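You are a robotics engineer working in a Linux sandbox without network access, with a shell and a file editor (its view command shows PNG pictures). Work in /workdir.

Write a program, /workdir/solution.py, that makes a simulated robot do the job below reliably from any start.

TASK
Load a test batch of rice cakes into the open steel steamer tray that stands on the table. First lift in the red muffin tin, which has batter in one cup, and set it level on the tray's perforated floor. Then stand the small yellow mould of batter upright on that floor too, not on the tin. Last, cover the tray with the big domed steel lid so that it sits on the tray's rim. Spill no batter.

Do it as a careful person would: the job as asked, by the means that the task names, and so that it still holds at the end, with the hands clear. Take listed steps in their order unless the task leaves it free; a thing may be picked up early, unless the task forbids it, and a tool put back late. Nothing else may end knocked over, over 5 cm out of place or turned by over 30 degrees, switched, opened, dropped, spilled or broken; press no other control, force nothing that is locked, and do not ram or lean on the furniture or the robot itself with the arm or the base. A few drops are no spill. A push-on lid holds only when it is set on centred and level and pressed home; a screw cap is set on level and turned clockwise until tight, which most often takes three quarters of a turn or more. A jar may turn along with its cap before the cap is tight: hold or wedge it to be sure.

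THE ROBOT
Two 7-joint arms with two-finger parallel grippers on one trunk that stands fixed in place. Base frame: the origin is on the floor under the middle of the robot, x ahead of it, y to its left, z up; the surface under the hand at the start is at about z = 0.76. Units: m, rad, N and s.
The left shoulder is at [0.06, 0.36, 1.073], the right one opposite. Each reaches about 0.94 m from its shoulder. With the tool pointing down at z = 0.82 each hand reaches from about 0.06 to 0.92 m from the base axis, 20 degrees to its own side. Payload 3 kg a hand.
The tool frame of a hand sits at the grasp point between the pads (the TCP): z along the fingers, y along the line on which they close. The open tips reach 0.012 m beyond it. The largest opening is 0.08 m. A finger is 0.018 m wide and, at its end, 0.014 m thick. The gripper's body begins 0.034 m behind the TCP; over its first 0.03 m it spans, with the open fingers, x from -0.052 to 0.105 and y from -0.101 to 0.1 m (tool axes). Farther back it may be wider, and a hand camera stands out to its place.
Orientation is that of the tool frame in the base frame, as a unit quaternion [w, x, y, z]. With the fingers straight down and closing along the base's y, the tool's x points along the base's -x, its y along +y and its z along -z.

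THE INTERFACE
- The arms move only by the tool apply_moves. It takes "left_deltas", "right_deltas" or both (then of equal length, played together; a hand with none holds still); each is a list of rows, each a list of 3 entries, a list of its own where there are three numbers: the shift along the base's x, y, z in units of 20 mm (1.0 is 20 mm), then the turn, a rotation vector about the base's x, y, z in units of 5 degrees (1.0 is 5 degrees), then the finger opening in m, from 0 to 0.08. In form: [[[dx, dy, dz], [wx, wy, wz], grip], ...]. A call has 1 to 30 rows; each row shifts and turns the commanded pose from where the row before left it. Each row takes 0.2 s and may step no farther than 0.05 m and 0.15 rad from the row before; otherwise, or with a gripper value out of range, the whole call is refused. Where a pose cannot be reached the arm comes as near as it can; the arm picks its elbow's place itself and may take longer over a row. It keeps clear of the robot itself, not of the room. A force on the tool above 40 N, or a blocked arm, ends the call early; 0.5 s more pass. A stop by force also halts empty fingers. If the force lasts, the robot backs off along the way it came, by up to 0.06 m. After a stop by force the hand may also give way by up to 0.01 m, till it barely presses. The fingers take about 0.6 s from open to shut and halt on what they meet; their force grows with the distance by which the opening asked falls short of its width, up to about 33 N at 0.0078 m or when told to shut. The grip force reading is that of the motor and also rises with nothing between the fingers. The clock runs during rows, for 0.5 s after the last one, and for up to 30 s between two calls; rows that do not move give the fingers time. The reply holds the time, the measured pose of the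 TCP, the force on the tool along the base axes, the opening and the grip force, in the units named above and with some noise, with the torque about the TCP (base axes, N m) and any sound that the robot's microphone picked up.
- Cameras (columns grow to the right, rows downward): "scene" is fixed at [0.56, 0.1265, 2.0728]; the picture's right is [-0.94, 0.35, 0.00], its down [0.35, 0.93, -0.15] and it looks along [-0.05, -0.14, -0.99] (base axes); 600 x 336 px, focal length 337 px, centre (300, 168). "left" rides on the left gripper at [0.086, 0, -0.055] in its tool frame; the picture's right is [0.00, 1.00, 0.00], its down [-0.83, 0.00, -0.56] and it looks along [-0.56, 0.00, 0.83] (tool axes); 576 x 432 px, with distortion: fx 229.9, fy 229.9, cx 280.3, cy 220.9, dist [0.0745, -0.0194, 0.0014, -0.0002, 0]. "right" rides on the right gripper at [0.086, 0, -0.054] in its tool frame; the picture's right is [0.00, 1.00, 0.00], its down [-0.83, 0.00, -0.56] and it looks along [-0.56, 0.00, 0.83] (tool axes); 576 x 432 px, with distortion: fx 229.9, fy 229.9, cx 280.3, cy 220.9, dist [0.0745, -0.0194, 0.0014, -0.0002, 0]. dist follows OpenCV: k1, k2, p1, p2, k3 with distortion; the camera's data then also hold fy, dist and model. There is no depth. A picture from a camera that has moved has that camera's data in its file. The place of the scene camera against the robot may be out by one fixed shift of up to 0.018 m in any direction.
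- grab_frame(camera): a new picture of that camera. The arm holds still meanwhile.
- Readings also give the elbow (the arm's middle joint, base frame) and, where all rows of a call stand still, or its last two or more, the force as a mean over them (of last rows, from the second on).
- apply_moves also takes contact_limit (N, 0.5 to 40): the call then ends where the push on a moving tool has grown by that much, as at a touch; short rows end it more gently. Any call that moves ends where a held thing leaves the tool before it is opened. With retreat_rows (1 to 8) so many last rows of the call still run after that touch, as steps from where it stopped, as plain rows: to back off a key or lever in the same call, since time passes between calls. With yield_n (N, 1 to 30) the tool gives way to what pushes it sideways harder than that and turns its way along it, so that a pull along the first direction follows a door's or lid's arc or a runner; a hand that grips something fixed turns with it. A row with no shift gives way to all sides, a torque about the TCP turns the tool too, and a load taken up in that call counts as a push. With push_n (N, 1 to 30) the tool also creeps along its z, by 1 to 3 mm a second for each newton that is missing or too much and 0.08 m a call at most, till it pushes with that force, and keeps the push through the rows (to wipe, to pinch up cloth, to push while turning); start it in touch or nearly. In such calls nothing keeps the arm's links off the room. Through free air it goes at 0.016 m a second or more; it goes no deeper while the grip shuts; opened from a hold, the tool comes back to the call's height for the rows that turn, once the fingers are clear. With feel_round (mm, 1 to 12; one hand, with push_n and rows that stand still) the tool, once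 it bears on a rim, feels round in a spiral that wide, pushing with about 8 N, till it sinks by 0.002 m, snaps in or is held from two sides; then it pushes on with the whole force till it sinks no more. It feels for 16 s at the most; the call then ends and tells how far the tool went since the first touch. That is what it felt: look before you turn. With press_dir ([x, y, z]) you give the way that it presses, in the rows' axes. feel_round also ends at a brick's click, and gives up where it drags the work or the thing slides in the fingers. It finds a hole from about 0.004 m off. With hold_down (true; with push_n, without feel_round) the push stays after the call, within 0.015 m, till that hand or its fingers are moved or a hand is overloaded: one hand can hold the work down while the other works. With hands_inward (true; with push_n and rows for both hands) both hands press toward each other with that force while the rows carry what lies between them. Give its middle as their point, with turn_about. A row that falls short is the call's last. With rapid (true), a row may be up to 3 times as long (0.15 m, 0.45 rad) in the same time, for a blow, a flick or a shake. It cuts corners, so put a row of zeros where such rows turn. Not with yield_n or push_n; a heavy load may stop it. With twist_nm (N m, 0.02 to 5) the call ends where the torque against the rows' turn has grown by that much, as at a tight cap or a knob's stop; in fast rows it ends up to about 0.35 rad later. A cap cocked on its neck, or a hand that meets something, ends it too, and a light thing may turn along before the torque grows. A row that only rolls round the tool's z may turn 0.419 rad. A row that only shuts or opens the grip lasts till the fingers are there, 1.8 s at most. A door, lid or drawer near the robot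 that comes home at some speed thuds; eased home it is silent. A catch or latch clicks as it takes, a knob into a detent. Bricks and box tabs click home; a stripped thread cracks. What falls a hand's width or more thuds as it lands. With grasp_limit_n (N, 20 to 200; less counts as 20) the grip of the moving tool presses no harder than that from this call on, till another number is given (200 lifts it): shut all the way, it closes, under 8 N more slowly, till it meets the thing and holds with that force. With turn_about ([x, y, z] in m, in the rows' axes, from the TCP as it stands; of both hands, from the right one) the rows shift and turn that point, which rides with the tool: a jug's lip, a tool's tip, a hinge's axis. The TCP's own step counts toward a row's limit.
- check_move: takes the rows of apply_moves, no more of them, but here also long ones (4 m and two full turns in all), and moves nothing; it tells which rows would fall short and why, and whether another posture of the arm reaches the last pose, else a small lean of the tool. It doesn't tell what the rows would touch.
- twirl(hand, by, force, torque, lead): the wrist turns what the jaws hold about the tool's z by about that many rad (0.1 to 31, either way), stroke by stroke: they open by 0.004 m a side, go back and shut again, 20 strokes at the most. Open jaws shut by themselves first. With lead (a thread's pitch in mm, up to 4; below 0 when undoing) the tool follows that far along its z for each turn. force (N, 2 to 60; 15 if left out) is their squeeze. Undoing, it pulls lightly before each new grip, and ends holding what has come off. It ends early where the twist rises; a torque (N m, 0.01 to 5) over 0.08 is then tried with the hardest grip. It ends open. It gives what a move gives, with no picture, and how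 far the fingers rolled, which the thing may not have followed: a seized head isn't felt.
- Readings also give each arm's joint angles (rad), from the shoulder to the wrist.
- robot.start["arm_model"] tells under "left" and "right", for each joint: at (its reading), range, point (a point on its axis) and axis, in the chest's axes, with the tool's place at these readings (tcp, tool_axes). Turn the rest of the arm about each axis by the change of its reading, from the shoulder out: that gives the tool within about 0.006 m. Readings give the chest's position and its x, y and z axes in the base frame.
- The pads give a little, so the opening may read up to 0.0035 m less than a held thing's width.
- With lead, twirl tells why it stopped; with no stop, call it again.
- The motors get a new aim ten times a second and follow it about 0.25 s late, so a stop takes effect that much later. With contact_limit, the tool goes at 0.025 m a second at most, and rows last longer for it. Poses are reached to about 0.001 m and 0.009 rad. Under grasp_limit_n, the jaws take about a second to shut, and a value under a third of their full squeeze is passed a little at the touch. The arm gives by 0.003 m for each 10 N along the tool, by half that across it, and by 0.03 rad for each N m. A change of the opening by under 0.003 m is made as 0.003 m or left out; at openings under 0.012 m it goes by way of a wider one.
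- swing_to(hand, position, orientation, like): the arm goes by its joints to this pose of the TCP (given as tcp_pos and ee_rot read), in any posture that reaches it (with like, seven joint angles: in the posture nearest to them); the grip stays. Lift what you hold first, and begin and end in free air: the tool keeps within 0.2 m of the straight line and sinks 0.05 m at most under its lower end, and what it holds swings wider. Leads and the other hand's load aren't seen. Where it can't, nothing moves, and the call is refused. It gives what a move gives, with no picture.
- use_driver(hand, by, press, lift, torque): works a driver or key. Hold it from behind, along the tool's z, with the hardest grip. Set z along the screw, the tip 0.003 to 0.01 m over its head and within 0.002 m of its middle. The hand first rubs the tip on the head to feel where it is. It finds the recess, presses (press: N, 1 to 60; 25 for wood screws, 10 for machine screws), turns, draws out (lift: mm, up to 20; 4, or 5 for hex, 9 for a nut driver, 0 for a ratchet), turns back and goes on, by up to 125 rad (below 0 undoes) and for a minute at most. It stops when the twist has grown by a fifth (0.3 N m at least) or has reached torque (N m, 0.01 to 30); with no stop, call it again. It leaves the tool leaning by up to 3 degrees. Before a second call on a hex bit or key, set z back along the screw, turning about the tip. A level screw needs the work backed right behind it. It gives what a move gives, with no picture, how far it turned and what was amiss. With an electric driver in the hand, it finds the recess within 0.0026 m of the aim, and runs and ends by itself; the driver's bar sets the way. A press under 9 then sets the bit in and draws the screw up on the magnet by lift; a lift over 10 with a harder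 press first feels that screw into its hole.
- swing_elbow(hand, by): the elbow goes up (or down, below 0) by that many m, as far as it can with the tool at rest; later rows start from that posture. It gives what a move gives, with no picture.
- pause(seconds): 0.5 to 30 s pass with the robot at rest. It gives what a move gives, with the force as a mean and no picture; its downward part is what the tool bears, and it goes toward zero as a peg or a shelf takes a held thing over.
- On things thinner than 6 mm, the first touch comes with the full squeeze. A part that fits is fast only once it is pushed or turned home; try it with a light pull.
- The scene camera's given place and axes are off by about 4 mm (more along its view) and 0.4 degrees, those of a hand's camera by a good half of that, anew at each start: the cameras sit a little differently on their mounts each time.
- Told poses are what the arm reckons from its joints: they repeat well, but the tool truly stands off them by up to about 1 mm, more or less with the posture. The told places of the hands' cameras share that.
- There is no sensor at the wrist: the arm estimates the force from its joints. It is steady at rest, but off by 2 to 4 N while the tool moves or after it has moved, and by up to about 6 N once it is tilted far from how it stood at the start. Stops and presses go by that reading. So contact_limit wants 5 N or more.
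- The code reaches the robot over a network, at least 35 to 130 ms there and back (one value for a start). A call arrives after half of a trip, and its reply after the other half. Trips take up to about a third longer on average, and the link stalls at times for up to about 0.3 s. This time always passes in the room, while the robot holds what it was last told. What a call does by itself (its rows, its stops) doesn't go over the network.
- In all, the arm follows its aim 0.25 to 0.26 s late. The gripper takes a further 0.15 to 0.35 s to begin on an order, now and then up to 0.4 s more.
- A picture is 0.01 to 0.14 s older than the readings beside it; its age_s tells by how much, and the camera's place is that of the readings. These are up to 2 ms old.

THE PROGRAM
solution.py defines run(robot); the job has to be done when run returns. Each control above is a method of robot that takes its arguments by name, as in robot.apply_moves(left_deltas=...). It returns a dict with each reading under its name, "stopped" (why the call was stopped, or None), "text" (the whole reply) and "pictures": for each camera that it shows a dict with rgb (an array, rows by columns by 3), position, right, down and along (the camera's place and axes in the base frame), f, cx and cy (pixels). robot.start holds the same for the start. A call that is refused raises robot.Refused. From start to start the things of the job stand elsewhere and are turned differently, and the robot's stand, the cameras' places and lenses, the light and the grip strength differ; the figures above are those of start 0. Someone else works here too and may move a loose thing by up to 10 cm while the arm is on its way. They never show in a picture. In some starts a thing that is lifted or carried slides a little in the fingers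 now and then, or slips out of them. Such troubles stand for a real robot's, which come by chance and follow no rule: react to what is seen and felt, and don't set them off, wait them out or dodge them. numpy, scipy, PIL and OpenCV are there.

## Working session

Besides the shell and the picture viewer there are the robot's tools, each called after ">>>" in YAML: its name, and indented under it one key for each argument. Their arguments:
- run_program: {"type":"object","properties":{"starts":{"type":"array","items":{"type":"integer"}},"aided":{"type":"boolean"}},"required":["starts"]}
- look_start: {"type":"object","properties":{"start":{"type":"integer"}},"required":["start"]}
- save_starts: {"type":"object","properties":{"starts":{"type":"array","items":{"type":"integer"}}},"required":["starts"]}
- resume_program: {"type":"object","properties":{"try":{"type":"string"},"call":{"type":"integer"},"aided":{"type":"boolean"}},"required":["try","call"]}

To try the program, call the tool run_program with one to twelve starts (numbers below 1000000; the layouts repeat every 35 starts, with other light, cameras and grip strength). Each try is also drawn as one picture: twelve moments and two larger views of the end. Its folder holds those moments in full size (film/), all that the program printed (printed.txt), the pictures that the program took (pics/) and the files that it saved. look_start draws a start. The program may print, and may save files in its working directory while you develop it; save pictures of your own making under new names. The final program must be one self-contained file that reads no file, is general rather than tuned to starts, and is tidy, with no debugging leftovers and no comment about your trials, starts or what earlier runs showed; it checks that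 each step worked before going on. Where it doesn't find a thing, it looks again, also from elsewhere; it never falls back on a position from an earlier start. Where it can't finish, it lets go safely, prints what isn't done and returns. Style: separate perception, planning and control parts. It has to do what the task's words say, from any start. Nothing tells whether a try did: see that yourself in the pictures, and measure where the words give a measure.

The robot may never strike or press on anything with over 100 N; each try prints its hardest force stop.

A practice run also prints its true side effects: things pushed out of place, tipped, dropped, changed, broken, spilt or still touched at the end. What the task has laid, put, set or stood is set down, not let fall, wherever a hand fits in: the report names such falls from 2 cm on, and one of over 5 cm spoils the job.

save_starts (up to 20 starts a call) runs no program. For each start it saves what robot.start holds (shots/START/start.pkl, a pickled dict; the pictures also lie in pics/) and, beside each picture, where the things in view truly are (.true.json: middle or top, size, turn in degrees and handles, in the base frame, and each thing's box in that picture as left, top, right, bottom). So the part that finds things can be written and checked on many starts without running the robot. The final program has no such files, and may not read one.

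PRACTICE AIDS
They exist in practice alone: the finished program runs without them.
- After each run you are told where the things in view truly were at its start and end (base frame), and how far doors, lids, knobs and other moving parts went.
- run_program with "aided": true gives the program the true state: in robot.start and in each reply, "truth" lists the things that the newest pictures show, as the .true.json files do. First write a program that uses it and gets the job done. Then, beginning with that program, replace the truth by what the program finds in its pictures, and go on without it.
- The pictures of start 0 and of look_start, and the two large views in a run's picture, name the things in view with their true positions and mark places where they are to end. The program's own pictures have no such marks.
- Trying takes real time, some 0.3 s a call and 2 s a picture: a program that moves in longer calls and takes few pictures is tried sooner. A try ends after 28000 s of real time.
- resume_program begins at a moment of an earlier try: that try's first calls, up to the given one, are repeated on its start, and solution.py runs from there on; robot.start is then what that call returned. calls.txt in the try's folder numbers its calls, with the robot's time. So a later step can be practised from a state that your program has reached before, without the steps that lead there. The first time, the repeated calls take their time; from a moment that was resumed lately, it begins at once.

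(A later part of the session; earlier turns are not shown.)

```bash
cd /workdir && ls && wc -l src/*.py && cat src/0_head.py src/1_view.py src/2_tray.py
```

```text
build.sh
dev
mont.py
pics
runs
shots
solution.py
src
start0
summ.py
  138 src/0_head.py
  110 src/1_view.py
  130 src/2_tray.py
  249 src/3_outline.py
  221 src/4_plan.py
  153 src/5_control.py
  233 src/6_job.py
 1234 total
"""Load the steamer tray: muffin tin in, mould in, lid on.

The file has five parts: geometry and the shapes of the things, perception,
planning, control of the arms, and the job that ties them together.
Lengths are in metres and angles in radians, all in the base frame.
"""
from dataclasses import dataclass
from typing import Callable

import cv2
import numpy as np
from scipy import ndimage, optimize, spatial
from scipy.spatial.transform import Rotation

# ----------------------------------------------------------------------------
# Geometry and the shapes of the things
# ----------------------------------------------------------------------------

UP = np.array([0.0, 0.0, 1.0])
TOOL_DOWN = np.diag([-1.0, 1.0, -1.0])
TABLE_Z = 0.76

# Steamer tray. Its frame lies in the middle of its underside, x toward a handle.
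FLOOR_Z = TABLE_Z + 0.003
RIM_Z = TABLE_Z + 0.124
RIM_RADIUS = 0.226
FLOOR_RADIUS = 0.200
HOLE_PITCH = 0.0335
HOLE_RADIUS = 0.0075
HOLE_FIELD_RADIUS = 0.176
TRAY_HANDLE_REACH = 0.279
TRAY_HANDLE_HALF = 0.055
TRAY_HANDLE_Z = TABLE_Z + 0.170

# Muffin tin. Its frame lies in the middle of its underside, x along its length.
TIN_HALF = np.array([0.134, 0.093])
TIN_CORNER = 0.048
TIN_HEIGHT = 0.028

# Mould. Its frame lies in the middle of its underside.
MOULD_RADIUS = 0.0285
MOULD_FOOT_RADIUS = 0.020
MOULD_HEIGHT = 0.029

# Lid. Its frame lies in the middle of the handle's bar, x along the bar.
LID_RADIUS = 0.226
LID_DEPTH = 0.218
SKIRT_HEIGHT = 0.014
BAR_RADIUS = 0.0062
BAR_HALF = 0.042
BAR_BEND = 0.014
LEG_LENGTH = 0.034
LID_ON_TABLE_Z = TABLE_Z + LID_DEPTH
LID_SEATED_Z = RIM_Z - SKIRT_HEIGHT + LID_DEPTH


def heading(angle):
    """The level unit vector at this angle from the base's x."""
    return np.stack([np.cos(angle), np.sin(angle), np.zeros_like(angle)], axis=-1)


def bearing(vector):
    return float(np.arctan2(vector[1], vector[0]))


def wrap(angle):
    return (angle + np.pi) % (2 * np.pi) - np.pi


def unit(vectors):
    return vectors / np.maximum(np.linalg.norm(vectors, axis=-1, keepdims=True), 1e-9)


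def rotation(vector):
    return Rotation.from_rotvec(vector).as_matrix()


def at_height(point, z):
    return np.array([point[0], point[1], z])


def level_distance(a, b):
    return np.linalg.norm((np.asarray(a) - b)[..., :2], axis=-1)


@dataclass(frozen=True)
class Pose:
    p: np.ndarray
    R: np.ndarray

    @staticmethod
    def level(point, yaw=0.0):
        return Pose(np.asarray(point, float), rotation(yaw * UP))

    @property
    def yaw(self):
        return bearing(self.R[:, 0])

    @property
    def tilt(self):
        return float(np.arccos(np.clip(self.R[2, 2], -1, 1)))

    def apply(self, points):
        return np.asarray(points, float) @ self.R.T + self.p

    def __matmul__(self, other):
        return Pose(self.apply(other.p), self.R @ other.R)

    def inverse(self):
        return Pose(-self.R.T @ self.p, self.R.T)

    def shifted(self, shift):
        return Pose(self.p + shift, self.R)

    def at_height(self, z):
        return Pose(at_height(self.p, z), self.R)

    def nudged(self, step):
        """Shifted by step[:3] and turned by step[3:], both in its own axes."""
        return self @ Pose(step[:3], rotation(step[3:]))

    def step_to(self, other):
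        """The shift and the rotation vector, in base axes, that lead to other."""
        return other.p - self.p, Rotation.from_matrix(other.R @ self.R.T).as_rotvec()


def in_tray(pose, tray):
    return level_distance(pose.p, tray.p) < RIM_RADIUS


def tray_handles(tray):
    """Points along both handles of the tray, from the wall out to the grips."""
    root = np.array([RIM_RADIUS, 0.6 * TRAY_HANDLE_HALF, RIM_Z - TABLE_Z - 0.02])
    corner = np.array([TRAY_HANDLE_REACH, TRAY_HANDLE_HALF, TRAY_HANDLE_Z - TABLE_Z])
    quarter = np.vstack([np.linspace(root, corner, 6), np.linspace(corner, corner * [1, 0, 1], 4)])
    return tray.apply(np.vstack([quarter * [sx, sy, 1] for sx in (1, -1) for sy in (1, -1)]))


# ----------------------------------------------------------------------------
# Perception
# ----------------------------------------------------------------------------

class View:
    """One picture with its camera's geometry.

    mount_error is the estimated error of the camera's told pose; hidden lists
    the corners of solids, such as the fingers, that stand in the picture.
    """

    def __init__(self, name, picture, mount_error=np.zeros(6), hidden=()):
        self.name = name
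        self.rgb = np.asarray(picture["rgb"], np.float32)
        axes = np.column_stack([picture["right"], picture["down"], picture["along"]])
        self.told = Pose(np.array(picture["position"], float), Rotation.from_matrix(axes).as_matrix())
        self.pose = self.told.nudged(mount_error)
        self.focal = np.array([picture["f"], picture.get("fy", picture["f"])], float)
        self.centre = np.array([picture["cx"], picture["cy"]], float)
        self.distortion = np.array(picture.get("dist", np.zeros(5)), float)
        self.clear = np.ones(self.rgb.shape[:2], np.float32)
        for corners in hidden:
            hull = cv2.convexHull(np.int32(self.project(corners, self.told)))
            cv2.fillConvexPoly(self.clear, hull, 0.0)

    def project(self, points, pose=None):
        """Pixels of points; those far outside the field of view land off the picture."""
        pose = pose or self.pose
        local = (np.asarray(points) - pose.p) @ pose.R
        depth = np.maximum(local[..., 2], 1e-6)
        x, y = local[..., 0] / depth, local[..., 1] / depth
        k1, k2, p1, p2, k3 = self.distortion
        r2 = np.minimum(x * x + y * y, 3.0)
        gain = 1 + r2 * (k1 + r2 * (k2 + r2 * k3))
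        u = x * gain + 2 * p1 * x * y + p2 * (r2 + 2 * x * x)
        v = y * gain + 2 * p2 * x * y + p1 * (r2 + 2 * y * y)
        return np.clip(np.stack([u, v], axis=-1) * self.focal + self.centre, -5e3, 5e3)

    @staticmethod
    def sample(image, pixels):
        """The image's values at pixels; 0 off the picture."""
        return ndimage.map_coordinates(image, [pixels[..., 1], pixels[..., 0]], order=1)

    def sees(self, points):
        return self.sample(self.clear, self.project(points)) > 0.99

    def from_above(self, image, grid):
        """The image as it falls on a level grid, and where the grid is in view."""
        pixels = self.project(grid.points).astype(np.float32)
        seen = cv2.remap(self.clear, pixels, None, cv2.INTER_LINEAR) > 0.99
        return cv2.remap(image, pixels, None, cv2.INTER_LINEAR, borderMode=cv2.BORDER_REPLICATE), seen

    def brightness(self):
        return np.log(self.rgb.mean(axis=2) + 12.0)

    def redness(self):
        red, green, blue = np.moveaxis(np.log(self.rgb + 15.0), 2, 0)
        return red - np.maximum(green, blue)

    def yellowness(self):
        red, green, blue = np.moveaxis(np.log(self.rgb + 15.0), 2, 0)
        return np.minimum(red, green) - blue


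class Grid:
    """A level raster: over the whole work space, or round a point."""

    def __init__(self, z, cell, around=None, reach=0.0):
        low, high = ((0.1, -0.85), (1.2, 0.85)) if around is None else (around[:2] - reach, around[:2] + reach)
        x, y = np.meshgrid(np.arange(low[0], high[0], cell), np.arange(low[1], high[1], cell), indexing="ij")
        self.cell = cell
        self.points = np.stack([x, y, np.full_like(x, z)], axis=-1)

    def offsets(self, reach):
        """The level offsets of a square kernel's cells from its middle."""
        count = int(np.ceil(reach / self.cell))
        return np.moveaxis(np.mgrid[-count:count + 1, -count:count + 1], 0, -1) * self.cell

    def ring_mean(self, image, inner, outer):
        radius = np.linalg.norm(self.offsets(outer), axis=-1)
        kernel = np.float32((radius >= inner) & (radius <= outer))
        return cv2.filter2D(image, -1, kernel / kernel.sum())

    def beside(self, image, offset):
        """For each cell, the image's value at this offset from it."""
        shift = np.float32([[1, 0, -offset[1] / self.cell], [0, 1, -offset[0] / self.cell]])
        return cv2.warpAffine(image, shift, image.shape[::-1])

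    def peaks(self, score, floor, apart):
        """The cells of the local maxima above floor, the highest first."""
        size = 2 * int(apart / self.cell) + 1
        cells = np.argwhere((score > floor) & (score == ndimage.maximum_filter(score, size)))
        return cells[np.argsort(-score[tuple(cells.T)])]


def peak_offset(before, peak, after):
    """Where a parabola through three samples has its top, relative to the middle one."""
    return np.clip(0.5 * (after - before) / np.maximum(2 * peak - before - after, 1e-9), -0.5, 0.5)


def gripper_solids(tool, opening):
    """The corners of the two fingers and of the gripper's body, as its own camera meets them."""
    inner = opening / 2 - 0.002
    fingers = [[(x, side * y, z) for x in (-0.011, 0.011)
                for y, z in ((inner, 0.014), (inner + 0.016, 0.014), (inner, -0.04), (inner + 0.034, -0.04))]
               for side in (1, -1)]
    body = [(x, y, z) for x in (0.0, 0.03) for y in (-0.1, 0.1) for z in (-0.032, -0.06)]
    return [tool.apply(corners) for corners in fingers + [body]]


# --- The tray: its floor is a hexagonal lattice of holes ---

def hole_lattice():
    i, j = np.mgrid[-7:8, -7:8].reshape(2, -1)
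    points = HOLE_PITCH * (np.outer(i, heading(0.0)) + np.outer(j, heading(np.pi / 3)))
    return points[np.linalg.norm(points, axis=1) < HOLE_FIELD_RADIUS]


HOLES = hole_lattice()


def find_spots(view):
    """The middles of all round spots of a hole's size on the plane of the tray's floor."""
    grid = Grid(TABLE_Z, 0.0015)
    image, seen = view.from_above(np.log(view.rgb + 12.0), grid)
    zones = ((0.0, 0.8 * HOLE_RADIUS), (1.3 * HOLE_RADIUS, 1.8 * HOLE_RADIUS))
    means = [grid.ring_mean(image, *zone) for zone in zones]
    spread = sum(grid.ring_mean(image ** 2, *zone) - mean ** 2 for zone, mean in zip(zones, means))
    contrast = np.linalg.norm(means[0] - means[1], axis=2)
    evenness = contrast / np.sqrt(np.maximum(spread.sum(axis=2), 0) + 0.002)
    usable = ndimage.binary_erosion(seen, iterations=9)
    i, j = grid.peaks(np.where(usable & (evenness > 1.2), contrast, 0), 0.05, HOLE_RADIUS).T
    spots = grid.points[i, j]
    spots[:, 0] += grid.cell * peak_offset(contrast[i - 1, j], contrast[i, j], contrast[i + 1, j])
    spots[:, 1] += grid.cell * peak_offset(contrast[i, j - 1], contrast[i, j], contrast[i, j + 1])
    return spots


def match_holes(lattice, spots, within):
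    """Pairs the spots with the lattice's places; gives the holes, in the tray's frame, and the spots."""
    distance, index = spatial.cKDTree(lattice).query(spots)
    return HOLES[index[distance < within]], spots[distance < within]


def align_level(local, measured):
    """The level pose that carries the local points best onto the measured ones."""
    a, b = local - local.mean(axis=0), measured - measured.mean(axis=0)
    turn = rotation(np.arctan2(np.cross(a, b)[:, 2].sum(), (a * b).sum()) * UP)
    return Pose(measured.mean(axis=0) - turn @ local.mean(axis=0), turn)


def rim_support(view, edges, centre):
    """The share of the tray's rim, were it round this centre, that lies on an edge."""
    outward = heading(np.linspace(0, 2 * np.pi, 90, endpoint=False))
    rim = at_height(centre, RIM_Z) + (RIM_RADIUS - 0.003) * outward
    return np.mean(np.clip(view.sample(edges, view.project(rim)) / 0.08, 0, 1) * view.sees(rim))


def find_tray(view):
    """The tray's pose (its yaw only up to 60 degrees), and the holes with their pixels."""
    spots = find_spots(view)
    apart = spots[:, None] - spots[None]
    links = np.abs(np.linalg.norm(apart, axis=2) - HOLE_PITCH) < 0.003
    regular = links.sum(axis=1) >= 2
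    if regular.sum() < 12:
        return None
    crowd = (np.linalg.norm(apart, axis=2) < 3 * HOLE_PITCH) @ links.sum(axis=1)
    seed = np.argmax(crowd * links.sum(axis=1))
    near = links & (np.linalg.norm(apart[seed], axis=1) < HOLE_FIELD_RADIUS)
    yaw = np.angle(np.exp(6j * np.arctan2(apart[near][:, 1], apart[near][:, 0])).sum()) / 6
    lattice = Pose.level(spots[seed], yaw).apply(HOLES)
    for _ in range(3):
        holes, matched = match_holes(lattice, spots, 0.004)
        if len(holes) < 8:
            return None
        lattice = (HOLES + UP) @ np.linalg.lstsq(holes + UP, matched, rcond=None)[0]

    # Any hole could be the middle one: the field's extent and the rim decide.
    edges = ndimage.maximum_filter(ndimage.gaussian_gradient_magnitude(view.brightness(), 0.8), 3)
    lattice -= lattice.mean(axis=0)
    centre = max(lattice + spots[seed], key=lambda centre: len(match_holes(lattice + centre, spots, 0.004)[0])
                 + 20 * rim_support(view, edges, centre))
    holes, matched = match_holes(lattice + centre, spots, 0.004)
    if len(holes) < 15:
        return None
    return TraySighting(align_level(holes, matched), view, holes, view.project(matched))


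@dataclass(frozen=True)
class TraySighting:
    pose: Pose
    view: View
    holes: np.ndarray
    pixels: np.ndarray

    def holes_in(self, tray):
        """The seen holes in the frame of a slightly different estimate of the tray."""
        return HOLES[spatial.cKDTree(tray.apply(HOLES)).query(self.pose.apply(self.holes))[1]]


def calibrate(sightings):
    """Fits the tray's pose and each hand camera's mount error to several sightings."""
    guess = sightings[-1].pose
    holes = [sighting.holes_in(guess) for sighting in sightings]
    mount_sigma = np.array([0.0015, 0.0015, 0.0035, 0.0025, 0.0025, 0.0025])
    reading_sigma = np.repeat([0.0004, 0.0006], 3)

    def unpack(x):
        tray = guess.nudged(np.array([x[0], x[1], 0, 0, 0, x[2]]) * 0.01)
        errors = x[3:].reshape(-1, 6)
        return tray, {"left": errors[0] * mount_sigma, "right": errors[1] * mount_sigma}, errors[2:] * reading_sigma

    def residuals(x):
        tray, mounts, readings = unpack(x)
        parts = [x[3:]]
        for sighting, local, reading in zip(sightings, holes, readings):
            camera = sighting.view.told.nudged(mounts[sighting.view.name] + reading)
            miss = (sighting.view.project(tray.apply(local), camera) - sighting.pixels).ravel() / 0.3
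            parts.append(miss / (1 + miss ** 2 / 4) ** 0.25)
        return np.concatenate(parts)

    return unpack(optimize.least_squares(residuals, np.zeros(15 + 6 * len(sightings))).x)[:2]


def turn_to_handles(tray, views):
    """The tray's pose turned by sixths of a turn till its x points at a black handle."""
    grip = np.linspace([TRAY_HANDLE_REACH, -0.035, 0], [TRAY_HANDLE_REACH, 0.035, 0], 9)
    grips = np.vstack([grip, -grip]) + (TRAY_HANDLE_Z - TABLE_Z) * UP
    options = [Pose(tray.p, tray.R @ rotation(k * np.pi / 3 * UP)) for k in range(3)]
    return max(options, key=lambda option: sum(
        dark_bar_score(view, view.brightness(), option.apply(grips), option.R[:, 1]) for view in views))


def dark_bar_score(view, brightness, axis, along):
    """How much darker than both its sides a bar through these points is, on average."""
    aside = 2.0 * BAR_RADIUS * unit(np.cross(along, axis - view.pose.p))
    middle, one, other = (view.sample(brightness, view.project(axis + k * aside)) for k in (0, 1, -1))
    return np.mean(np.clip(np.minimum(one, other) - middle, -0.2, 0.5) * view.sees(axis), axis=-1)
```

```bash
cd /workdir && cat src/4_plan.py src/5_control.py
```

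```text
# ----------------------------------------------------------------------------
# Planning
# ----------------------------------------------------------------------------

SHOULDERS = {"left": np.array([0.06, 0.36, 1.073]), "right": np.array([0.06, -0.36, 1.073])}
OUTWARD = {"left": 1, "right": -1}
CAMERA_IN_TOOL = np.array([0.086, 0.0, -0.054])
EASY_REACH = 0.78
HOVER_Z = 1.01
LID_LEAN = np.radians(45)
LID_HOVER_Z = LID_SEATED_Z + SKIRT_HEIGHT + 0.013
LID_CARRY_Z = TRAY_HANDLE_Z + 0.035 + LID_DEPTH


def tool_pose(point, yaw, lean=0.0):
    """The tool pointing down, its camera behind it as seen along yaw, its tips leaning ahead."""
    return Pose(np.asarray(point, float), rotation(yaw * UP) @ rotation([0, -lean, 0]) @ TOOL_DOWN)


def tool_yaw(pose):
    """The tool's yaw, counted so that it never jumps within the wrist's range."""
    middle = np.radians(30)
    return wrap(bearing(pose.R[:, 1]) - np.pi / 2 - middle) + middle


def camera_at(point, yaw, lean=0.0):
    tool = tool_pose(point, yaw, lean)
    return tool.shifted(-tool.R @ CAMERA_IN_TOOL)


def straight_path(start, end, count):
    """Poses from start to end in equal steps, turning the way the wrist can."""
    swing = tool_yaw(end) - tool_yaw(start)
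    rest = Rotation.from_matrix((rotation(swing * UP) @ start.R).T @ end.R).as_rotvec()
    return [Pose(start.p + s * (end.p - start.p), rotation(s * swing * UP) @ start.R @ rotation(s * rest))
            for s in np.linspace(0, 1, count + 1)]


def toward_tray(side, tray):
    return bearing(tray.p - SHOULDERS[side])


# --- Where to look from ---

def survey_poses(side):
    """Poses from which a hand's camera overlooks its half of the table and more."""
    out = OUTWARD[side]
    return [camera_at([0.36, 0.23 * out, 1.25], 0.0, np.radians(-19)),
            camera_at([0.52, 0.36 * out, 1.28], np.radians(-35 * out), np.radians(-25)),
            camera_at([0.40, 0.45 * out, 1.25], np.radians(-70 * out), np.radians(-15))]


def watch_pose(side, tray):
    """Out of the other hand's way, with the tray's floor in view."""
    yaw = toward_tray(side, tray) - OUTWARD[side] * np.radians(45)
    return camera_at(at_height(tray.p, 1.25) - 0.42 * heading(yaw), yaw)


def calibration_poses(side, tray):
    """Close views of the tray's floor from different directions."""
    ahead = toward_tray(side, tray)
    if side == "left":
        return [camera_at(at_height(tray.p, 1.15) - 0.27 * heading(ahead), ahead), watch_pose(side, tray)]
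    return [camera_at(at_height(tray.p, 1.09) - 0.15 * heading(yaw) - 0.03 * heading(ahead), yaw)
            for yaw in ahead + np.radians([-50, 70])]


def broadside_pose(tray):
    """The right hand's camera looks across the lid's handle, past the left hand, over the tray."""
    yaw = toward_tray("left", tray) + np.radians(100)
    return camera_at(at_height(tray.p, LID_HOVER_Z + 0.05) - 0.29 * heading(yaw), yaw, np.radians(42))


def handle_view_poses(grasp):
    """To either side behind the grasp, where the bar and both legs of the handle show."""
    back = grasp.shifted(0.07 * UP - 0.06 * heading(tool_yaw(grasp)))
    return [back.shifted(aside * grasp.R[:, 1]) for aside in (0.11, -0.11)]


# --- The tin and the mould ---

@dataclass(frozen=True, eq=False)
class Transfer:
    """The tool's poses for taking a dish and for setting it down, and the dish's pose after that."""
    side: str
    grasp: Pose
    release: Pose
    goal: Pose
    carry_z: float

    def waypoints(self):
        return [self.grasp.at_height(HOVER_Z), self.grasp, self.grasp.at_height(self.carry_z),
                self.release.at_height(self.carry_z), self.release]


def hand_clearance(tool, tray, lid):
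    """The level gap between the gripper's body and the tray's wall, its handles or the lid."""
    body = tool.apply([(x, y, 0) for x in np.linspace(-0.052, 0.105, 7) for y in np.linspace(-0.1, 0.1, 9)])
    beyond_wall = level_distance(body, tray.p) - RIM_RADIUS
    if in_tray(tool, tray):
        return np.min(-beyond_wall)
    return min(beyond_wall.min(), level_distance(body, lid.p).min() - LID_RADIUS,
               level_distance(body[:, None], tray_handles(tray)).min() - 0.02)


def carry_height(dish, grasp, release, tray, lid):
    """Just over the tray's rim, unless the way passes a handle or the lid."""
    way = np.linspace(grasp.p, release.p, 20)
    top = RIM_Z
    if level_distance(way[:, None], tray_handles(tray)).min() < dish.radius + 0.025:
        top = TRAY_HANDLE_Z + 0.008
    if level_distance(way, lid.p).min() < dish.radius + 0.16:
        top = max(top, LID_ON_TABLE_Z - 0.04)
    return top + dish.grip_height + 0.032


def drawn_into_reach(side, point, along, most):
    """The point slid along a direction, by no more than most, till the hand reaches it with ease."""
    options = point + np.outer(np.linspace(-most, most, 15), along)
    excess = np.maximum(level_distance(options, SHOULDERS[side]) - EASY_REACH, 0)
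    return options[np.argmin(excess + 0.01 * level_distance(options, point))]


def tin_goal(side, tray, places):
    """Across the tray and off its middle, which leaves room for the mould on the left."""
    left = tray.R[:, 0] * np.sign(tray.R[1, 0])
    along = np.cross(left, UP)
    point = drawn_into_reach(side, at_height(tray.p, FLOOR_Z) - 0.033 * left, along, 0.028)
    return Pose.level(point, bearing(along))


def mould_goal(side, tray, places):
    """Beside the tin, on the side with more room, with yaw pointing away from the tray's middle."""
    tin = places["tin"]
    aside = tin.R[:, 1] * np.sign(tin.R[:, 1] @ (tray.p - tin.p))
    out = (tin.p - tray.p) @ aside + TIN_HALF[1] + 0.02 + MOULD_RADIUS
    point = drawn_into_reach(side, at_height(tray.p, FLOOR_Z) + out * aside, tin.R[:, 0], 0.05)
    return Pose.level(point, bearing(point - tray.p))


def tin_is_placed(tin, tray, places):
    edge = tin.apply(tin_edge()[0])
    room = FLOOR_RADIUS - TIN_HALF[1] + abs((tin.p - tray.p) @ tin.R[:, 1])
    return level_distance(edge, tray.p).max() < FLOOR_RADIUS and room > 2 * MOULD_RADIUS + 0.06


def mould_is_placed(mould, tray, places):
    gap = tin_distance(places["tin"].inverse().apply(mould.p)) - MOULD_RADIUS
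    return gap > 0.004 and level_distance(mould.p, tray.p) < FLOOR_RADIUS - MOULD_RADIUS - 0.02


@dataclass(frozen=True)
class Dish:
    """A thing that is gripped from above at its middle and set on the tray's floor."""
    name: str
    shape: Shape
    spot: Callable
    goal: Callable
    is_placed: Callable
    radius: float
    symmetry: int           # the number of yaws at which it can be gripped
    grip_height: float      # of the TCP over its underside
    opening: float
    held_widths: tuple
    last_look: tuple        # how far behind and above the grasp the last picture is taken


# The fingers go into the tin's two empty middle cups and pinch the web between them.
TIN = Dish("tin", TIN_SHAPE, spot_tin, tin_goal, tin_is_placed, radius=0.15, symmetry=2,
           grip_height=0.019, opening=0.058, held_widths=(0.015, 0.036), last_look=(0.045, 0.09))
MOULD = Dish("mould", MOULD_SHAPE, spot_mould, mould_goal, mould_is_placed, radius=MOULD_RADIUS, symmetry=24,
             grip_height=0.020, opening=0.08, held_widths=(0.045, 0.062), last_look=(0.0, 0.06))


def plan_transfers(dish, pose, tray, places):
    """The ways to move a dish to its goal, the best first: clear of things, with little turning."""
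    options = []
    for side in ("right", "left"):
        goal = dish.goal(side, tray, places)
        release = tool_pose(goal.p + dish.grip_height * UP, goal.yaw)
        point = pose.p + dish.grip_height * UP
        for k in range(dish.symmetry):
            grasp = tool_pose(point, pose.yaw + 2 * np.pi * k / dish.symmetry)
            if not np.radians(-100) < tool_yaw(grasp) - bearing(point - SHOULDERS[side]) < np.radians(130):
                continue
            cramped = max(0.045 - hand_clearance(grasp, tray, places["lid"]), 0)
            too_near = level_distance(point, SHOULDERS[side]) < 0.285
            cost = 100 * cramped + abs(tool_yaw(grasp) - tool_yaw(release)) + 2 * (side == "left") + 4 * too_near
            height = carry_height(dish, grasp, release, tray, places["lid"])
            options.append((cost, Transfer(side, grasp, release, goal, height)))
    return [transfer for _, transfer in sorted(options, key=lambda option: option[0])]


# --- The lid ---

def lid_grasp(lid, tray):
    """The fingers pinch the middle of the bar, leaning along it toward the tray, for reach."""
    ahead = toward_tray("left", tray) - np.radians(15)
    return tool_pose(lid.p, ahead + wrap(2 * (lid.yaw - ahead)) / 2, LID_LEAN)


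def lid_escape(lid, tray):
    """The least level shift that takes the lid out from under the tray's handles."""
    places = Grid(lid.p[2], 0.005, lid.p, 0.16).points.reshape(-1, 3)
    lack = sum(np.maximum(LID_RADIUS + need - distance, 0) for need, distance in (
        (0.03, level_distance(places[:, None], tray_handles(tray)).min(axis=1)),
        (RIM_RADIUS + 0.01, level_distance(places, tray.p)),
        (0.16, level_distance(places, SHOULDERS["left"]))))
    return places[np.argmin(10 * lack + level_distance(places, lid.p))] - lid.p


def skirt_middle(lid):
    return lid.apply([0, 0, -LID_DEPTH])


def lid_is_seated(lid, tray):
    """With its skirt resting on the rim instead of inside it, the lid stands higher and askew."""
    return (abs(lid.p[2] - LID_SEATED_Z) < 0.003 and lid.tilt < np.radians(1.6)
            and level_distance(lid.p, tray.p) < 0.011)


# ----------------------------------------------------------------------------
# Control
# ----------------------------------------------------------------------------

class Setback(Exception):
    """A step did not work; it may be tried again."""


@dataclass(frozen=True)
class Pace:
    """The longest shift and turn of one row."""
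    shift: float
    turn: float


FREE = Pace(0.04, 0.12)
NEAR = Pace(0.02, 0.08)
CARRY = Pace(0.017, 0.06)
FEEL = Pace(0.004, 0.02)
ROWS_A_CALL = 30


class Arms:
    """Both arms, with the readings that they share."""

    def __init__(self, robot):
        self.robot = robot
        self.readings = robot.start
        self.by_side = {side: Arm(self, side) for side in SHOULDERS}

    def __getitem__(self, side):
        return self.by_side[side]

    def other(self, side):
        return self["left" if side == "right" else "right"]

    def call(self, control, **arguments):
        try:
            self.readings = getattr(self.robot, control)(**arguments)
        except self.robot.Refused as refusal:
            raise Setback(f"the robot refused a move: {refusal}") from refusal
        return self.readings["stopped"]


class Arm:
    def __init__(self, arms, side):
        self.arms = arms
        self.side = side
        self.opening = 0.08
        self.mount_error = np.zeros(6)
        self.first_joints = list(self.reading("joint angles"))

    def reading(self, name):
        return self.arms.readings[f"{self.side}_{name}"]

    @property
    def pose(self):
        w, x, y, z = self.reading("ee_rot")
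        return Pose(np.array(self.reading("tcp_pos"), float), Rotation.from_quat([x, y, z, w]).as_matrix())

    @property
    def width(self):
        return self.reading("grip_width")

    @property
    def is_holding(self):
        return self.opening == 0 and self.width > 0.006

    def solids(self):
        return gripper_solids(self.pose, self.width)

    def look(self, hidden=None):
        picture = self.arms.robot.grab_frame(camera=self.side)["pictures"][self.side]
        return View(self.side, picture, self.mount_error, self.solids() if hidden is None else hidden)

    def rows(self, poses):
        steps = [start.step_to(end) for start, end in zip(poses, poses[1:])]
        return [[(shift / 0.02).tolist(), (turn / np.radians(5)).tolist(), self.opening] for shift, turn in steps]

    def can_follow(self, waypoints):
        poses = [self.pose]
        for waypoint in waypoints:
            poses += straight_path(poses[-1], waypoint, 3)[1:]
        reply = self.arms.robot.check_move(**{f"{self.side}_deltas": self.rows(poses)})
        return "fall short" not in reply["text"]

    def drive(self, target, pace, **options):
        """Moves straight toward the target; gives the reason if the move was stopped."""
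        shift, turn = self.pose.step_to(target)
        turning = np.linalg.norm(turn) + abs(tool_yaw(target) - tool_yaw(self.pose) - turn[2])
        count = int(max(np.linalg.norm(shift) / pace.shift, turning / pace.turn)) + 1
        rows = self.rows(straight_path(self.pose, target, count))
        for first in range(0, count, ROWS_A_CALL):
            stop = self.arms.call("apply_moves", **{f"{self.side}_deltas": rows[first:first + ROWS_A_CALL]}, **options)
            if stop:
                return stop
        return None

    def move(self, target, pace=FREE, within=0.005):
        """Moves to the target, and checks that it got there with what it held."""
        held = self.is_holding
        for _ in range(2):
            stop = self.drive(target, pace)
            if held and not self.is_holding:
                raise Setback("it slipped out of the fingers")
            if stop:
                raise Setback(f"the {self.side} arm was stopped: {stop}")
            shift, turn = self.pose.step_to(target)
            if np.linalg.norm(shift) < within and np.linalg.norm(turn) < 6 * within:
                return
        raise Setback(f"the {self.side} arm fell short")

    def view_from(self, pose):
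        """A picture from about this pose; the camera's true place comes with it."""
        self.move(pose, within=0.08)
        return self.look()

    def feel(self, shift, force):
        """Shifts slowly and stops at a touch; tells whether there was one."""
        held = self.is_holding
        stop = self.drive(self.pose.shifted(shift), FEEL, contact_limit=force)
        if held and not self.is_holding:
            raise Setback("it slipped out of the fingers")
        return stop is not None

    def lower_to_rest(self, expected_z, force):
        """Lowers what is held till it stands; a touch that comes early has to come again."""
        for _ in range(4):
            start_z = self.pose.p[2]
            if not self.feel((expected_z - 0.012 - start_z) * UP, force):
                raise Setback("nothing bore it where it was to be set down")
            if self.pose.p[2] < expected_z + 0.004 or start_z - self.pose.p[2] < 0.003:
                break
        return self.pose.p[2] - expected_z

    def set_grip(self, opening):
        self.opening = opening
        self.arms.call("apply_moves", **{f"{self.side}_deltas": self.rows([self.pose] * 2)})

    def grip(self, least, most):
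        self.set_grip(0.0)
        if not least < self.width < most:
            raise Setback(f"the fingers shut to {self.width:.3f} m, which is not the grip that was planned")

    def unwind(self):
        """Swings the empty hand, high over the table, into the posture that the arm began in."""
        pose = tool_pose(SHOULDERS[self.side] + [0.42, 0, 0.14], 0.0)
        self.move(self.pose.at_height(pose.p[2]), within=0.08)
        x, y, z, w = Rotation.from_matrix(pose.R).as_quat()
        self.arms.call("swing_to", hand=self.side, position=pose.p.tolist(), orientation=[w, x, y, z],
                       like=self.first_joints)
```

```bash
cd /workdir && cat src/6_job.py dev/debug.py build.sh
```

```text
# ----------------------------------------------------------------------------
# The job
# ----------------------------------------------------------------------------

ATTEMPTS = 6


class Job:
    def __init__(self, robot):
        self.arms = Arms(robot)
        self.tray = None
        self.places = {}
        self.lid_aim = np.zeros(3)

    def steps(self):
        return [("finding the tray and the lid", self.survey),
                ("setting the tin on the tray's floor", lambda: self.load(TIN)),
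                ("standing the mould on the tray's floor", lambda: self.load(MOULD)),
                ("covering the tray with the lid", self.cover)]

    # --- Looking ---

    def search(self, name, find, first_side):
        """Looks over the table from one place after another till find gives something."""
        sides = (first_side, self.arms.other(first_side).side)
        for k in range(len(survey_poses(first_side))):
            for side in sides:
                found = find(self.arms[side].view_from(survey_poses(side)[k]))
                if found is not None:
                    return found
        raise Setback(f"the {name} is nowhere to be seen")

    def survey(self):
        """Measures the tray, and with its lattice of holes the hand cameras' errors."""
        rough = self.search("tray", find_tray, "right").pose
        sightings = []
        for side in ("right", "left"):
            arm = self.arms[side]
            sightings += filter(None, [find_tray(arm.view_from(pose)) for pose in calibration_poses(side, rough)])
            arm.move(watch_pose(side, rough), within=0.08)
        middle = np.median([sighting.pose.p for sighting in sightings] + [rough.p], axis=0)
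        sightings = [sighting for sighting in sightings if level_distance(sighting.pose.p, middle) < 0.012]
        if len(sightings) < 3:
            raise Setback("the views of the tray do not agree")
        tray, mount_errors = calibrate(sightings)
        for side, mount_error in mount_errors.items():
            self.arms[side].mount_error = mount_error
        self.tray = turn_to_handles(tray, [sighting.view for sighting in sightings])
        self.places["lid"] = self.search("lid", lambda view: spot_lid(view, self.tray), "left")
        return True

    def check_tray(self, arm):
        """Follows the tray, and what stands in it, if the watching arm sees that it has been moved."""
        sighting = find_tray(arm.view_from(watch_pose(arm.side, self.tray)))
        if sighting is None or len(sighting.holes) < 25 or level_distance(sighting.pose.p, self.tray.p) < 0.008:
            return
        moved = turn_to_handles(sighting.pose, [sighting.view])
        moved = Pose.level(moved.p, self.tray.yaw + wrap(2 * (moved.yaw - self.tray.yaw)) / 2)
        for name, pose in self.places.items():
            if in_tray(pose, self.tray):
                self.places[name] = moved @ self.tray.inverse() @ pose
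        self.tray = moved

    # --- The tin and the mould ---

    def see(self, dish, arm):
        """Updates the dish's place from the arm's camera; gives how far that has shifted it."""
        before = self.places.pop(dish.name)
        pose = find_dish(dish, arm.look(), self.tray, near=before)
        if pose is None:
            raise Setback(f"the {dish.name} is not where it was expected")
        self.places[dish.name] = pose
        return level_distance(pose.p, before.p)

    def plan(self, dish, side=None):
        transfers = [transfer for transfer in plan_transfers(dish, self.places[dish.name], self.tray, self.places)
                     if side in (None, transfer.side)]
        return transfers

    def load(self, dish):
        """One try at a dish, from wherever it stands; tells whether it then stands in its place."""
        if dish.name not in self.places:
            self.places[dish.name] = self.search(dish.name, lambda view: find_dish(dish, view, self.tray), "right")
        if dish.is_placed(self.places[dish.name], self.tray, self.places):
            return True
        transfer = self.choose_transfer(dish)
        arm = self.arms[transfer.side]
        transfer = self.pick(dish, arm, transfer)

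        self.check_tray(self.arms.other(arm.side))
        transfer = self.replan(dish, transfer)
        arm.move(transfer.release.at_height(transfer.carry_z), CARRY)
        arm.move(transfer.release.shifted(0.024 * UP), CARRY, within=0.003)
        if arm.lower_to_rest(transfer.release.p[2], 7) > 0.018:
            raise Setback(f"the {dish.name} came to rest too high")
        arm.set_grip(dish.opening)
        self.places[dish.name] = transfer.goal
        arm.move(arm.pose.at_height(HOVER_Z), NEAR)
        self.see(dish, arm)
        return dish.is_placed(self.places[dish.name], self.tray, self.places)

    def choose_transfer(self, dish):
        transfers = plan_transfers(dish, self.places[dish.name], self.tray, self.places)
        best = [transfer for side in SHOULDERS for transfer in [t for t in transfers if t.side == side][:2]]
        for transfer in sorted(best, key=transfers.index):
            self.arms.other(transfer.side).move(watch_pose(self.arms.other(transfer.side).side, self.tray), within=0.08)
            if self.arms[transfer.side].can_follow(transfer.waypoints()):
                return transfer
        raise Setback(f"the {dish.name} or its place in the tray is out of reach")

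    def replan(self, dish, transfer):
        """The same way of moving the dish, brought up to what has been seen since."""
        transfers = plan_transfers(dish, self.places[dish.name], self.tray, self.places)
        return min((option for option in transfers if option.side == transfer.side),
                   key=lambda option: abs(tool_yaw(option.grasp) - tool_yaw(transfer.grasp)))

    def pick(self, dish, arm, transfer):
        """Closes in on the dish, looking on the way in case it has been moved, and lifts it."""
        arm.opening = dish.opening
        behind, above = dish.last_look
        for offset, slack in ((0.03, HOVER_Z - transfer.grasp.p[2]), 0.03), ((behind, above), 0.012):
            arm.move(transfer.grasp.shifted(offset[1] * UP - offset[0] * heading(tool_yaw(transfer.grasp))))
            if self.see(dish, arm) > slack:
                raise Setback(f"the {dish.name} has been moved")
            transfer = self.replan(dish, transfer)
        arm.move(transfer.grasp.shifted(0.035 * UP), NEAR, within=0.003)
        if arm.feel(transfer.grasp.p - arm.pose.p, 8) and arm.pose.p[2] > transfer.grasp.p[2] + 0.004:
            raise Setback(f"the fingers met something on their way down to the {dish.name}")
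        arm.grip(*dish.held_widths)
        self.came_from = arm.pose
        arm.move(transfer.grasp.at_height(transfer.carry_z), CARRY)
        return transfer

    # --- The lid ---

    def see_lid(self):
        """Measures the lid from both sides of its handle."""
        arm, guess = self.arms["left"], self.places.pop("lid")
        views = [arm.view_from(pose) for pose in handle_view_poses(lid_grasp(guess, self.tray))]
        if in_tray(guess, self.tray):
            views.append(self.arms["right"].view_from(broadside_pose(self.tray)))
            lid = measure_lid(views, guess, ANY_WAY, 0.03)
        else:
            lid = measure_lid(views, guess, ON_A_SURFACE, 0.12)
        if lid is None:
            raise Setback("the lid's handle is not where it was expected")
        self.places["lid"] = lid
        return lid

    def see_held_lid(self):
        left, right = self.arms["left"], self.arms["right"]
        pinched = left.pose @ tool_pose(np.zeros(3), 0.0, LID_LEAN).inverse()
        return measure_held_lid(pinched, left.look(hidden=()), right.look(right.solids() + left.solids()[:2]))

    def cover(self):
        """One try at the lid, from wherever it lies; tells whether it then sits on the rim."""
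        arm, watcher = self.arms["left"], self.arms["right"]
        arm.opening = 0.06
        if "lid" not in self.places:
            self.places["lid"] = self.search("lid", lambda view: spot_lid(view, self.tray), "left")
        on_tray = in_tray(self.places["lid"], self.tray)
        if not on_tray:
            watcher.move(watch_pose("right", self.tray), within=0.08)
        lid = self.see_lid()
        if lid_is_seated(lid, self.tray):
            return True
        self.take_lid(arm, lid)
        if not on_tray:
            escape = lid_escape(lid, self.tray)
            arm.move(arm.pose.shifted(0.04 * UP), Pace(0.008, 0.02))
            arm.move(arm.pose.shifted(escape + 0.015 * UP), CARRY)
            arm.move(arm.pose.at_height(LID_CARRY_Z), CARRY)
            self.check_tray(watcher)
            over_tray = tool_pose(at_height(self.tray.p, LID_CARRY_Z), toward_tray("left", self.tray), LID_LEAN)
            arm.move(over_tray, CARRY)
        arm.move(arm.pose.at_height(LID_HOVER_Z + 0.008), CARRY)
        watcher.move(broadside_pose(self.tray), within=0.08)
        self.seat_lid(arm)
        return lid_is_seated(self.see_lid(), self.tray)

    def take_lid(self, arm, lid):
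        grasp = lid_grasp(lid, self.tray)
        arm.move(grasp.shifted(-0.08 * grasp.R[:, 2]), NEAR)
        fit = fit_outline(LID_SHAPE, lid, [arm.look()], ON_A_SURFACE)
        if fit.support < 0.6 or level_distance(fit.pose.p, lid.p) > 0.008:
            raise Setback("the lid has been moved")
        arm.move(grasp.shifted(-0.03 * grasp.R[:, 2]), NEAR, within=0.003)
        if arm.feel(grasp.p - arm.pose.p, 8) and np.linalg.norm(grasp.p - arm.pose.p) > 0.004:
            raise Setback("the fingers met something on their way to the lid's handle")
        arm.grip(0.008, 0.018)
        self.came_from = arm.pose

    def seat_lid(self, arm):
        """Centres the hanging lid's skirt over the rim, lowers it till it rests, and lets go."""
        for _ in range(3):
            lid = self.see_held_lid()
            miss = at_height(self.tray.p + self.lid_aim - skirt_middle(lid), 0)
            arm.move(arm.pose.shifted(miss), FEEL)
            if np.linalg.norm(miss) < 0.003:
                break
        arm.lower_to_rest(arm.pose.p[2] + LID_SEATED_Z - lid.p[2], 9)
        self.places["lid"] = Pose.level(at_height(arm.pose.p, LID_SEATED_Z), lid.yaw)
        arm.set_grip(0.06)
        arm.move(arm.pose.shifted(-0.08 * arm.pose.R[:, 2]), NEAR)

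    # --- After a setback, and at the end ---

    def free_hands(self):
        for arm in self.arms.by_side.values():
            if arm.is_holding:
                arm.move(at_level := self.came_from.at_height(arm.pose.p[2]), CARRY)
                arm.feel(self.came_from.p - arm.pose.p - 0.01 * UP, 9)
            if arm.opening == 0:
                arm.set_grip(0.06)
            if arm.pose.p[2] < HOVER_Z:
                arm.move(arm.pose.at_height(HOVER_Z), NEAR, within=0.03)


def run(robot):
    job = Job(robot)
    steps = job.steps()
    for index, (name, step) in enumerate(steps):
        for _ in range(ATTEMPTS):
            try:
                if step():
                    break
            except Setback as setback:
                print(f"While {name}: {setback}.")
                job.free_hands()
        else:
            print("Not done: " + "; ".join(name for name, _ in steps[index:]) + ".")
            return
    print("Done: the tin and the mould stand in the tray, and the lid sits on its rim.")


# ======== DEBUG (not part of the final program) ========
import pickle as _pk, sys as _sys
_run=run
class _Spy:
    def __init__(s,r): s.r=r; s.start=r.start; s.Refused=r.Refused; s.n=0; s.seen=set(); s.truth={}; s.last=r.start; s.note(r.start)
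    def note(s,rep):
        for t in rep.get('truth') or []:
            if t['name'] not in('spare muffin tin','puto mould','steamer lid','upper steamer tray') or (t['name'].startswith('upper') and 'top' not in t):
                if t['name'] not in s.seen: s.seen.add(t['name']); print('      OTHER',t)
                continue
            key=(t.get('centre') or t.get('top'),t.get('tilt'),t.get('handles'))
            old=s.truth.get(t['name'])
            if old is None or old[0]!=key:
                s.truth[t['name']]=(key,t)
                print('      TRUTH',t['name'][-5:],key,t['yaw'])
    def __getattr__(s,name):
        def f(**kw):
            rep=getattr(s.r,name)(**kw)
            if name=='grab_frame':
                s.n+=1; fr=_sys._getframe(1); tag=[]
                while fr and fr.f_code.co_name!='run': tag.append(fr.f_code.co_name); fr=fr.f_back
                tag='.'.join(t for t in tag[::-1] if t[0]!='<' and t not in('look','view_from'))
                print('   PIC',s.n,kw['camera'],tag); s.note(rep)
                _pk.dump(dict(tag=tag,cam=kw['camera'],last={k:v for k,v in s.last.items() if k not in('pictures','text','arm_model')},reply=rep,mounts={h:_JOB[0].arms[h].mount_error for h in SHOULDERS},tray=None if _JOB[0].tray is None else (_JOB[0].tray.p,_JOB[0].tray.R),truth={k:v[1] for k,v in s.truth.items()}),open(f'{s.n:02d}_{tag}.pkl','wb'))
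            elif name=='check_move': print('   CHECK',list(kw),rep['text'][:200])
            else:
                s.last=rep; h='left' if 'left_deltas' in kw or kw.get('hand')=='left' else 'right'
                print(f"   {rep['clock']:.1f} {h[0]} {name if name!='apply_moves' else len(kw[h+'_deltas'])}",rep[h+'_tcp_pos'],'w',rep[h+'_grip_width'],'F',rep[h+'_contact_force'],'q',np.round(rep[h+'_joint angles'],1).tolist(),(rep['stopped'] or '')[:90])
            return rep
        return f
_JOB=[]; _SPY=[]
_init=Job.__init__
def _ji(s,r): _init(s,r); _JOB.append(s)
Job.__init__=_ji
def _fmt(p,name):
    if p is None: return 'None'
    t=_SPY[0].truth.get(name); e=''
    if t:
        t=t[1]; q=np.array(t['handles'][0] if name=='steamer lid' else [*(t.get('centre') or t['top'])[:2],t['foot_top_z'][0] if 'foot_top_z' in t else 0.76]); e=f' ERR {np.round((p.p-q)*1000,1).tolist()}'
        if name=='steamer lid':
            sk=q+(np.array(t['centre'])-q)*0.218/0.1045; e+=f' skirtERR {np.round((skirt_middle(p)-sk)[:2]*1000,1).tolist()}'
    return f'{np.round(p.p,4).tolist()} yaw {np.degrees(p.yaw):.1f} tilt {np.degrees(p.tilt):.2f} up {np.round(np.degrees(p.R[:2,2]),2).tolist()}{e}'
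_fo=fit_outline
def fit_outline(shape,guess,views,*a):
    f=_fo(shape,guess,views,*a); n={id(TIN_SHAPE):'spare muffin tin',id(MOULD_SHAPE):'puto mould',id(LID_SHAPE):'steamer lid'}[id(shape)]
    print('      FIT',n[-5:],len(views),f'sup {f.support:.2f}',_fmt(f.pose,n)); return f
_ft=find_tray
def find_tray(v,*a):
    s=_ft(v,*a); print('      TRAY',s and len(s.holes),_fmt(s and s.pose,'upper steamer tray')); return s
_cal=calibrate
def calibrate(ss):
    t,m=_cal(ss); print('      CAL',_fmt(t,'upper steamer tray'),{k:np.round(v*1000,1).tolist() for k,v in m.items()}); return t,m
_sl=spot_lid
def spot_lid(v,t):
    p=_sl(v,t); print('      SPOTLID',_fmt(p,'steamer lid')); return p
def run(robot):
    _SPY.append(_Spy(robot)); _run(_SPY[0])
#!/bin/bash
cd /workdir; if [ "$1" = debug ]; then cat src/[0-9]*.py dev/debug.py > solution.py; else cat src/[0-9]*.py > solution.py; fi; python -m py_compile solution.py && rm -rf __pycache__ && wc -l solution.py
```

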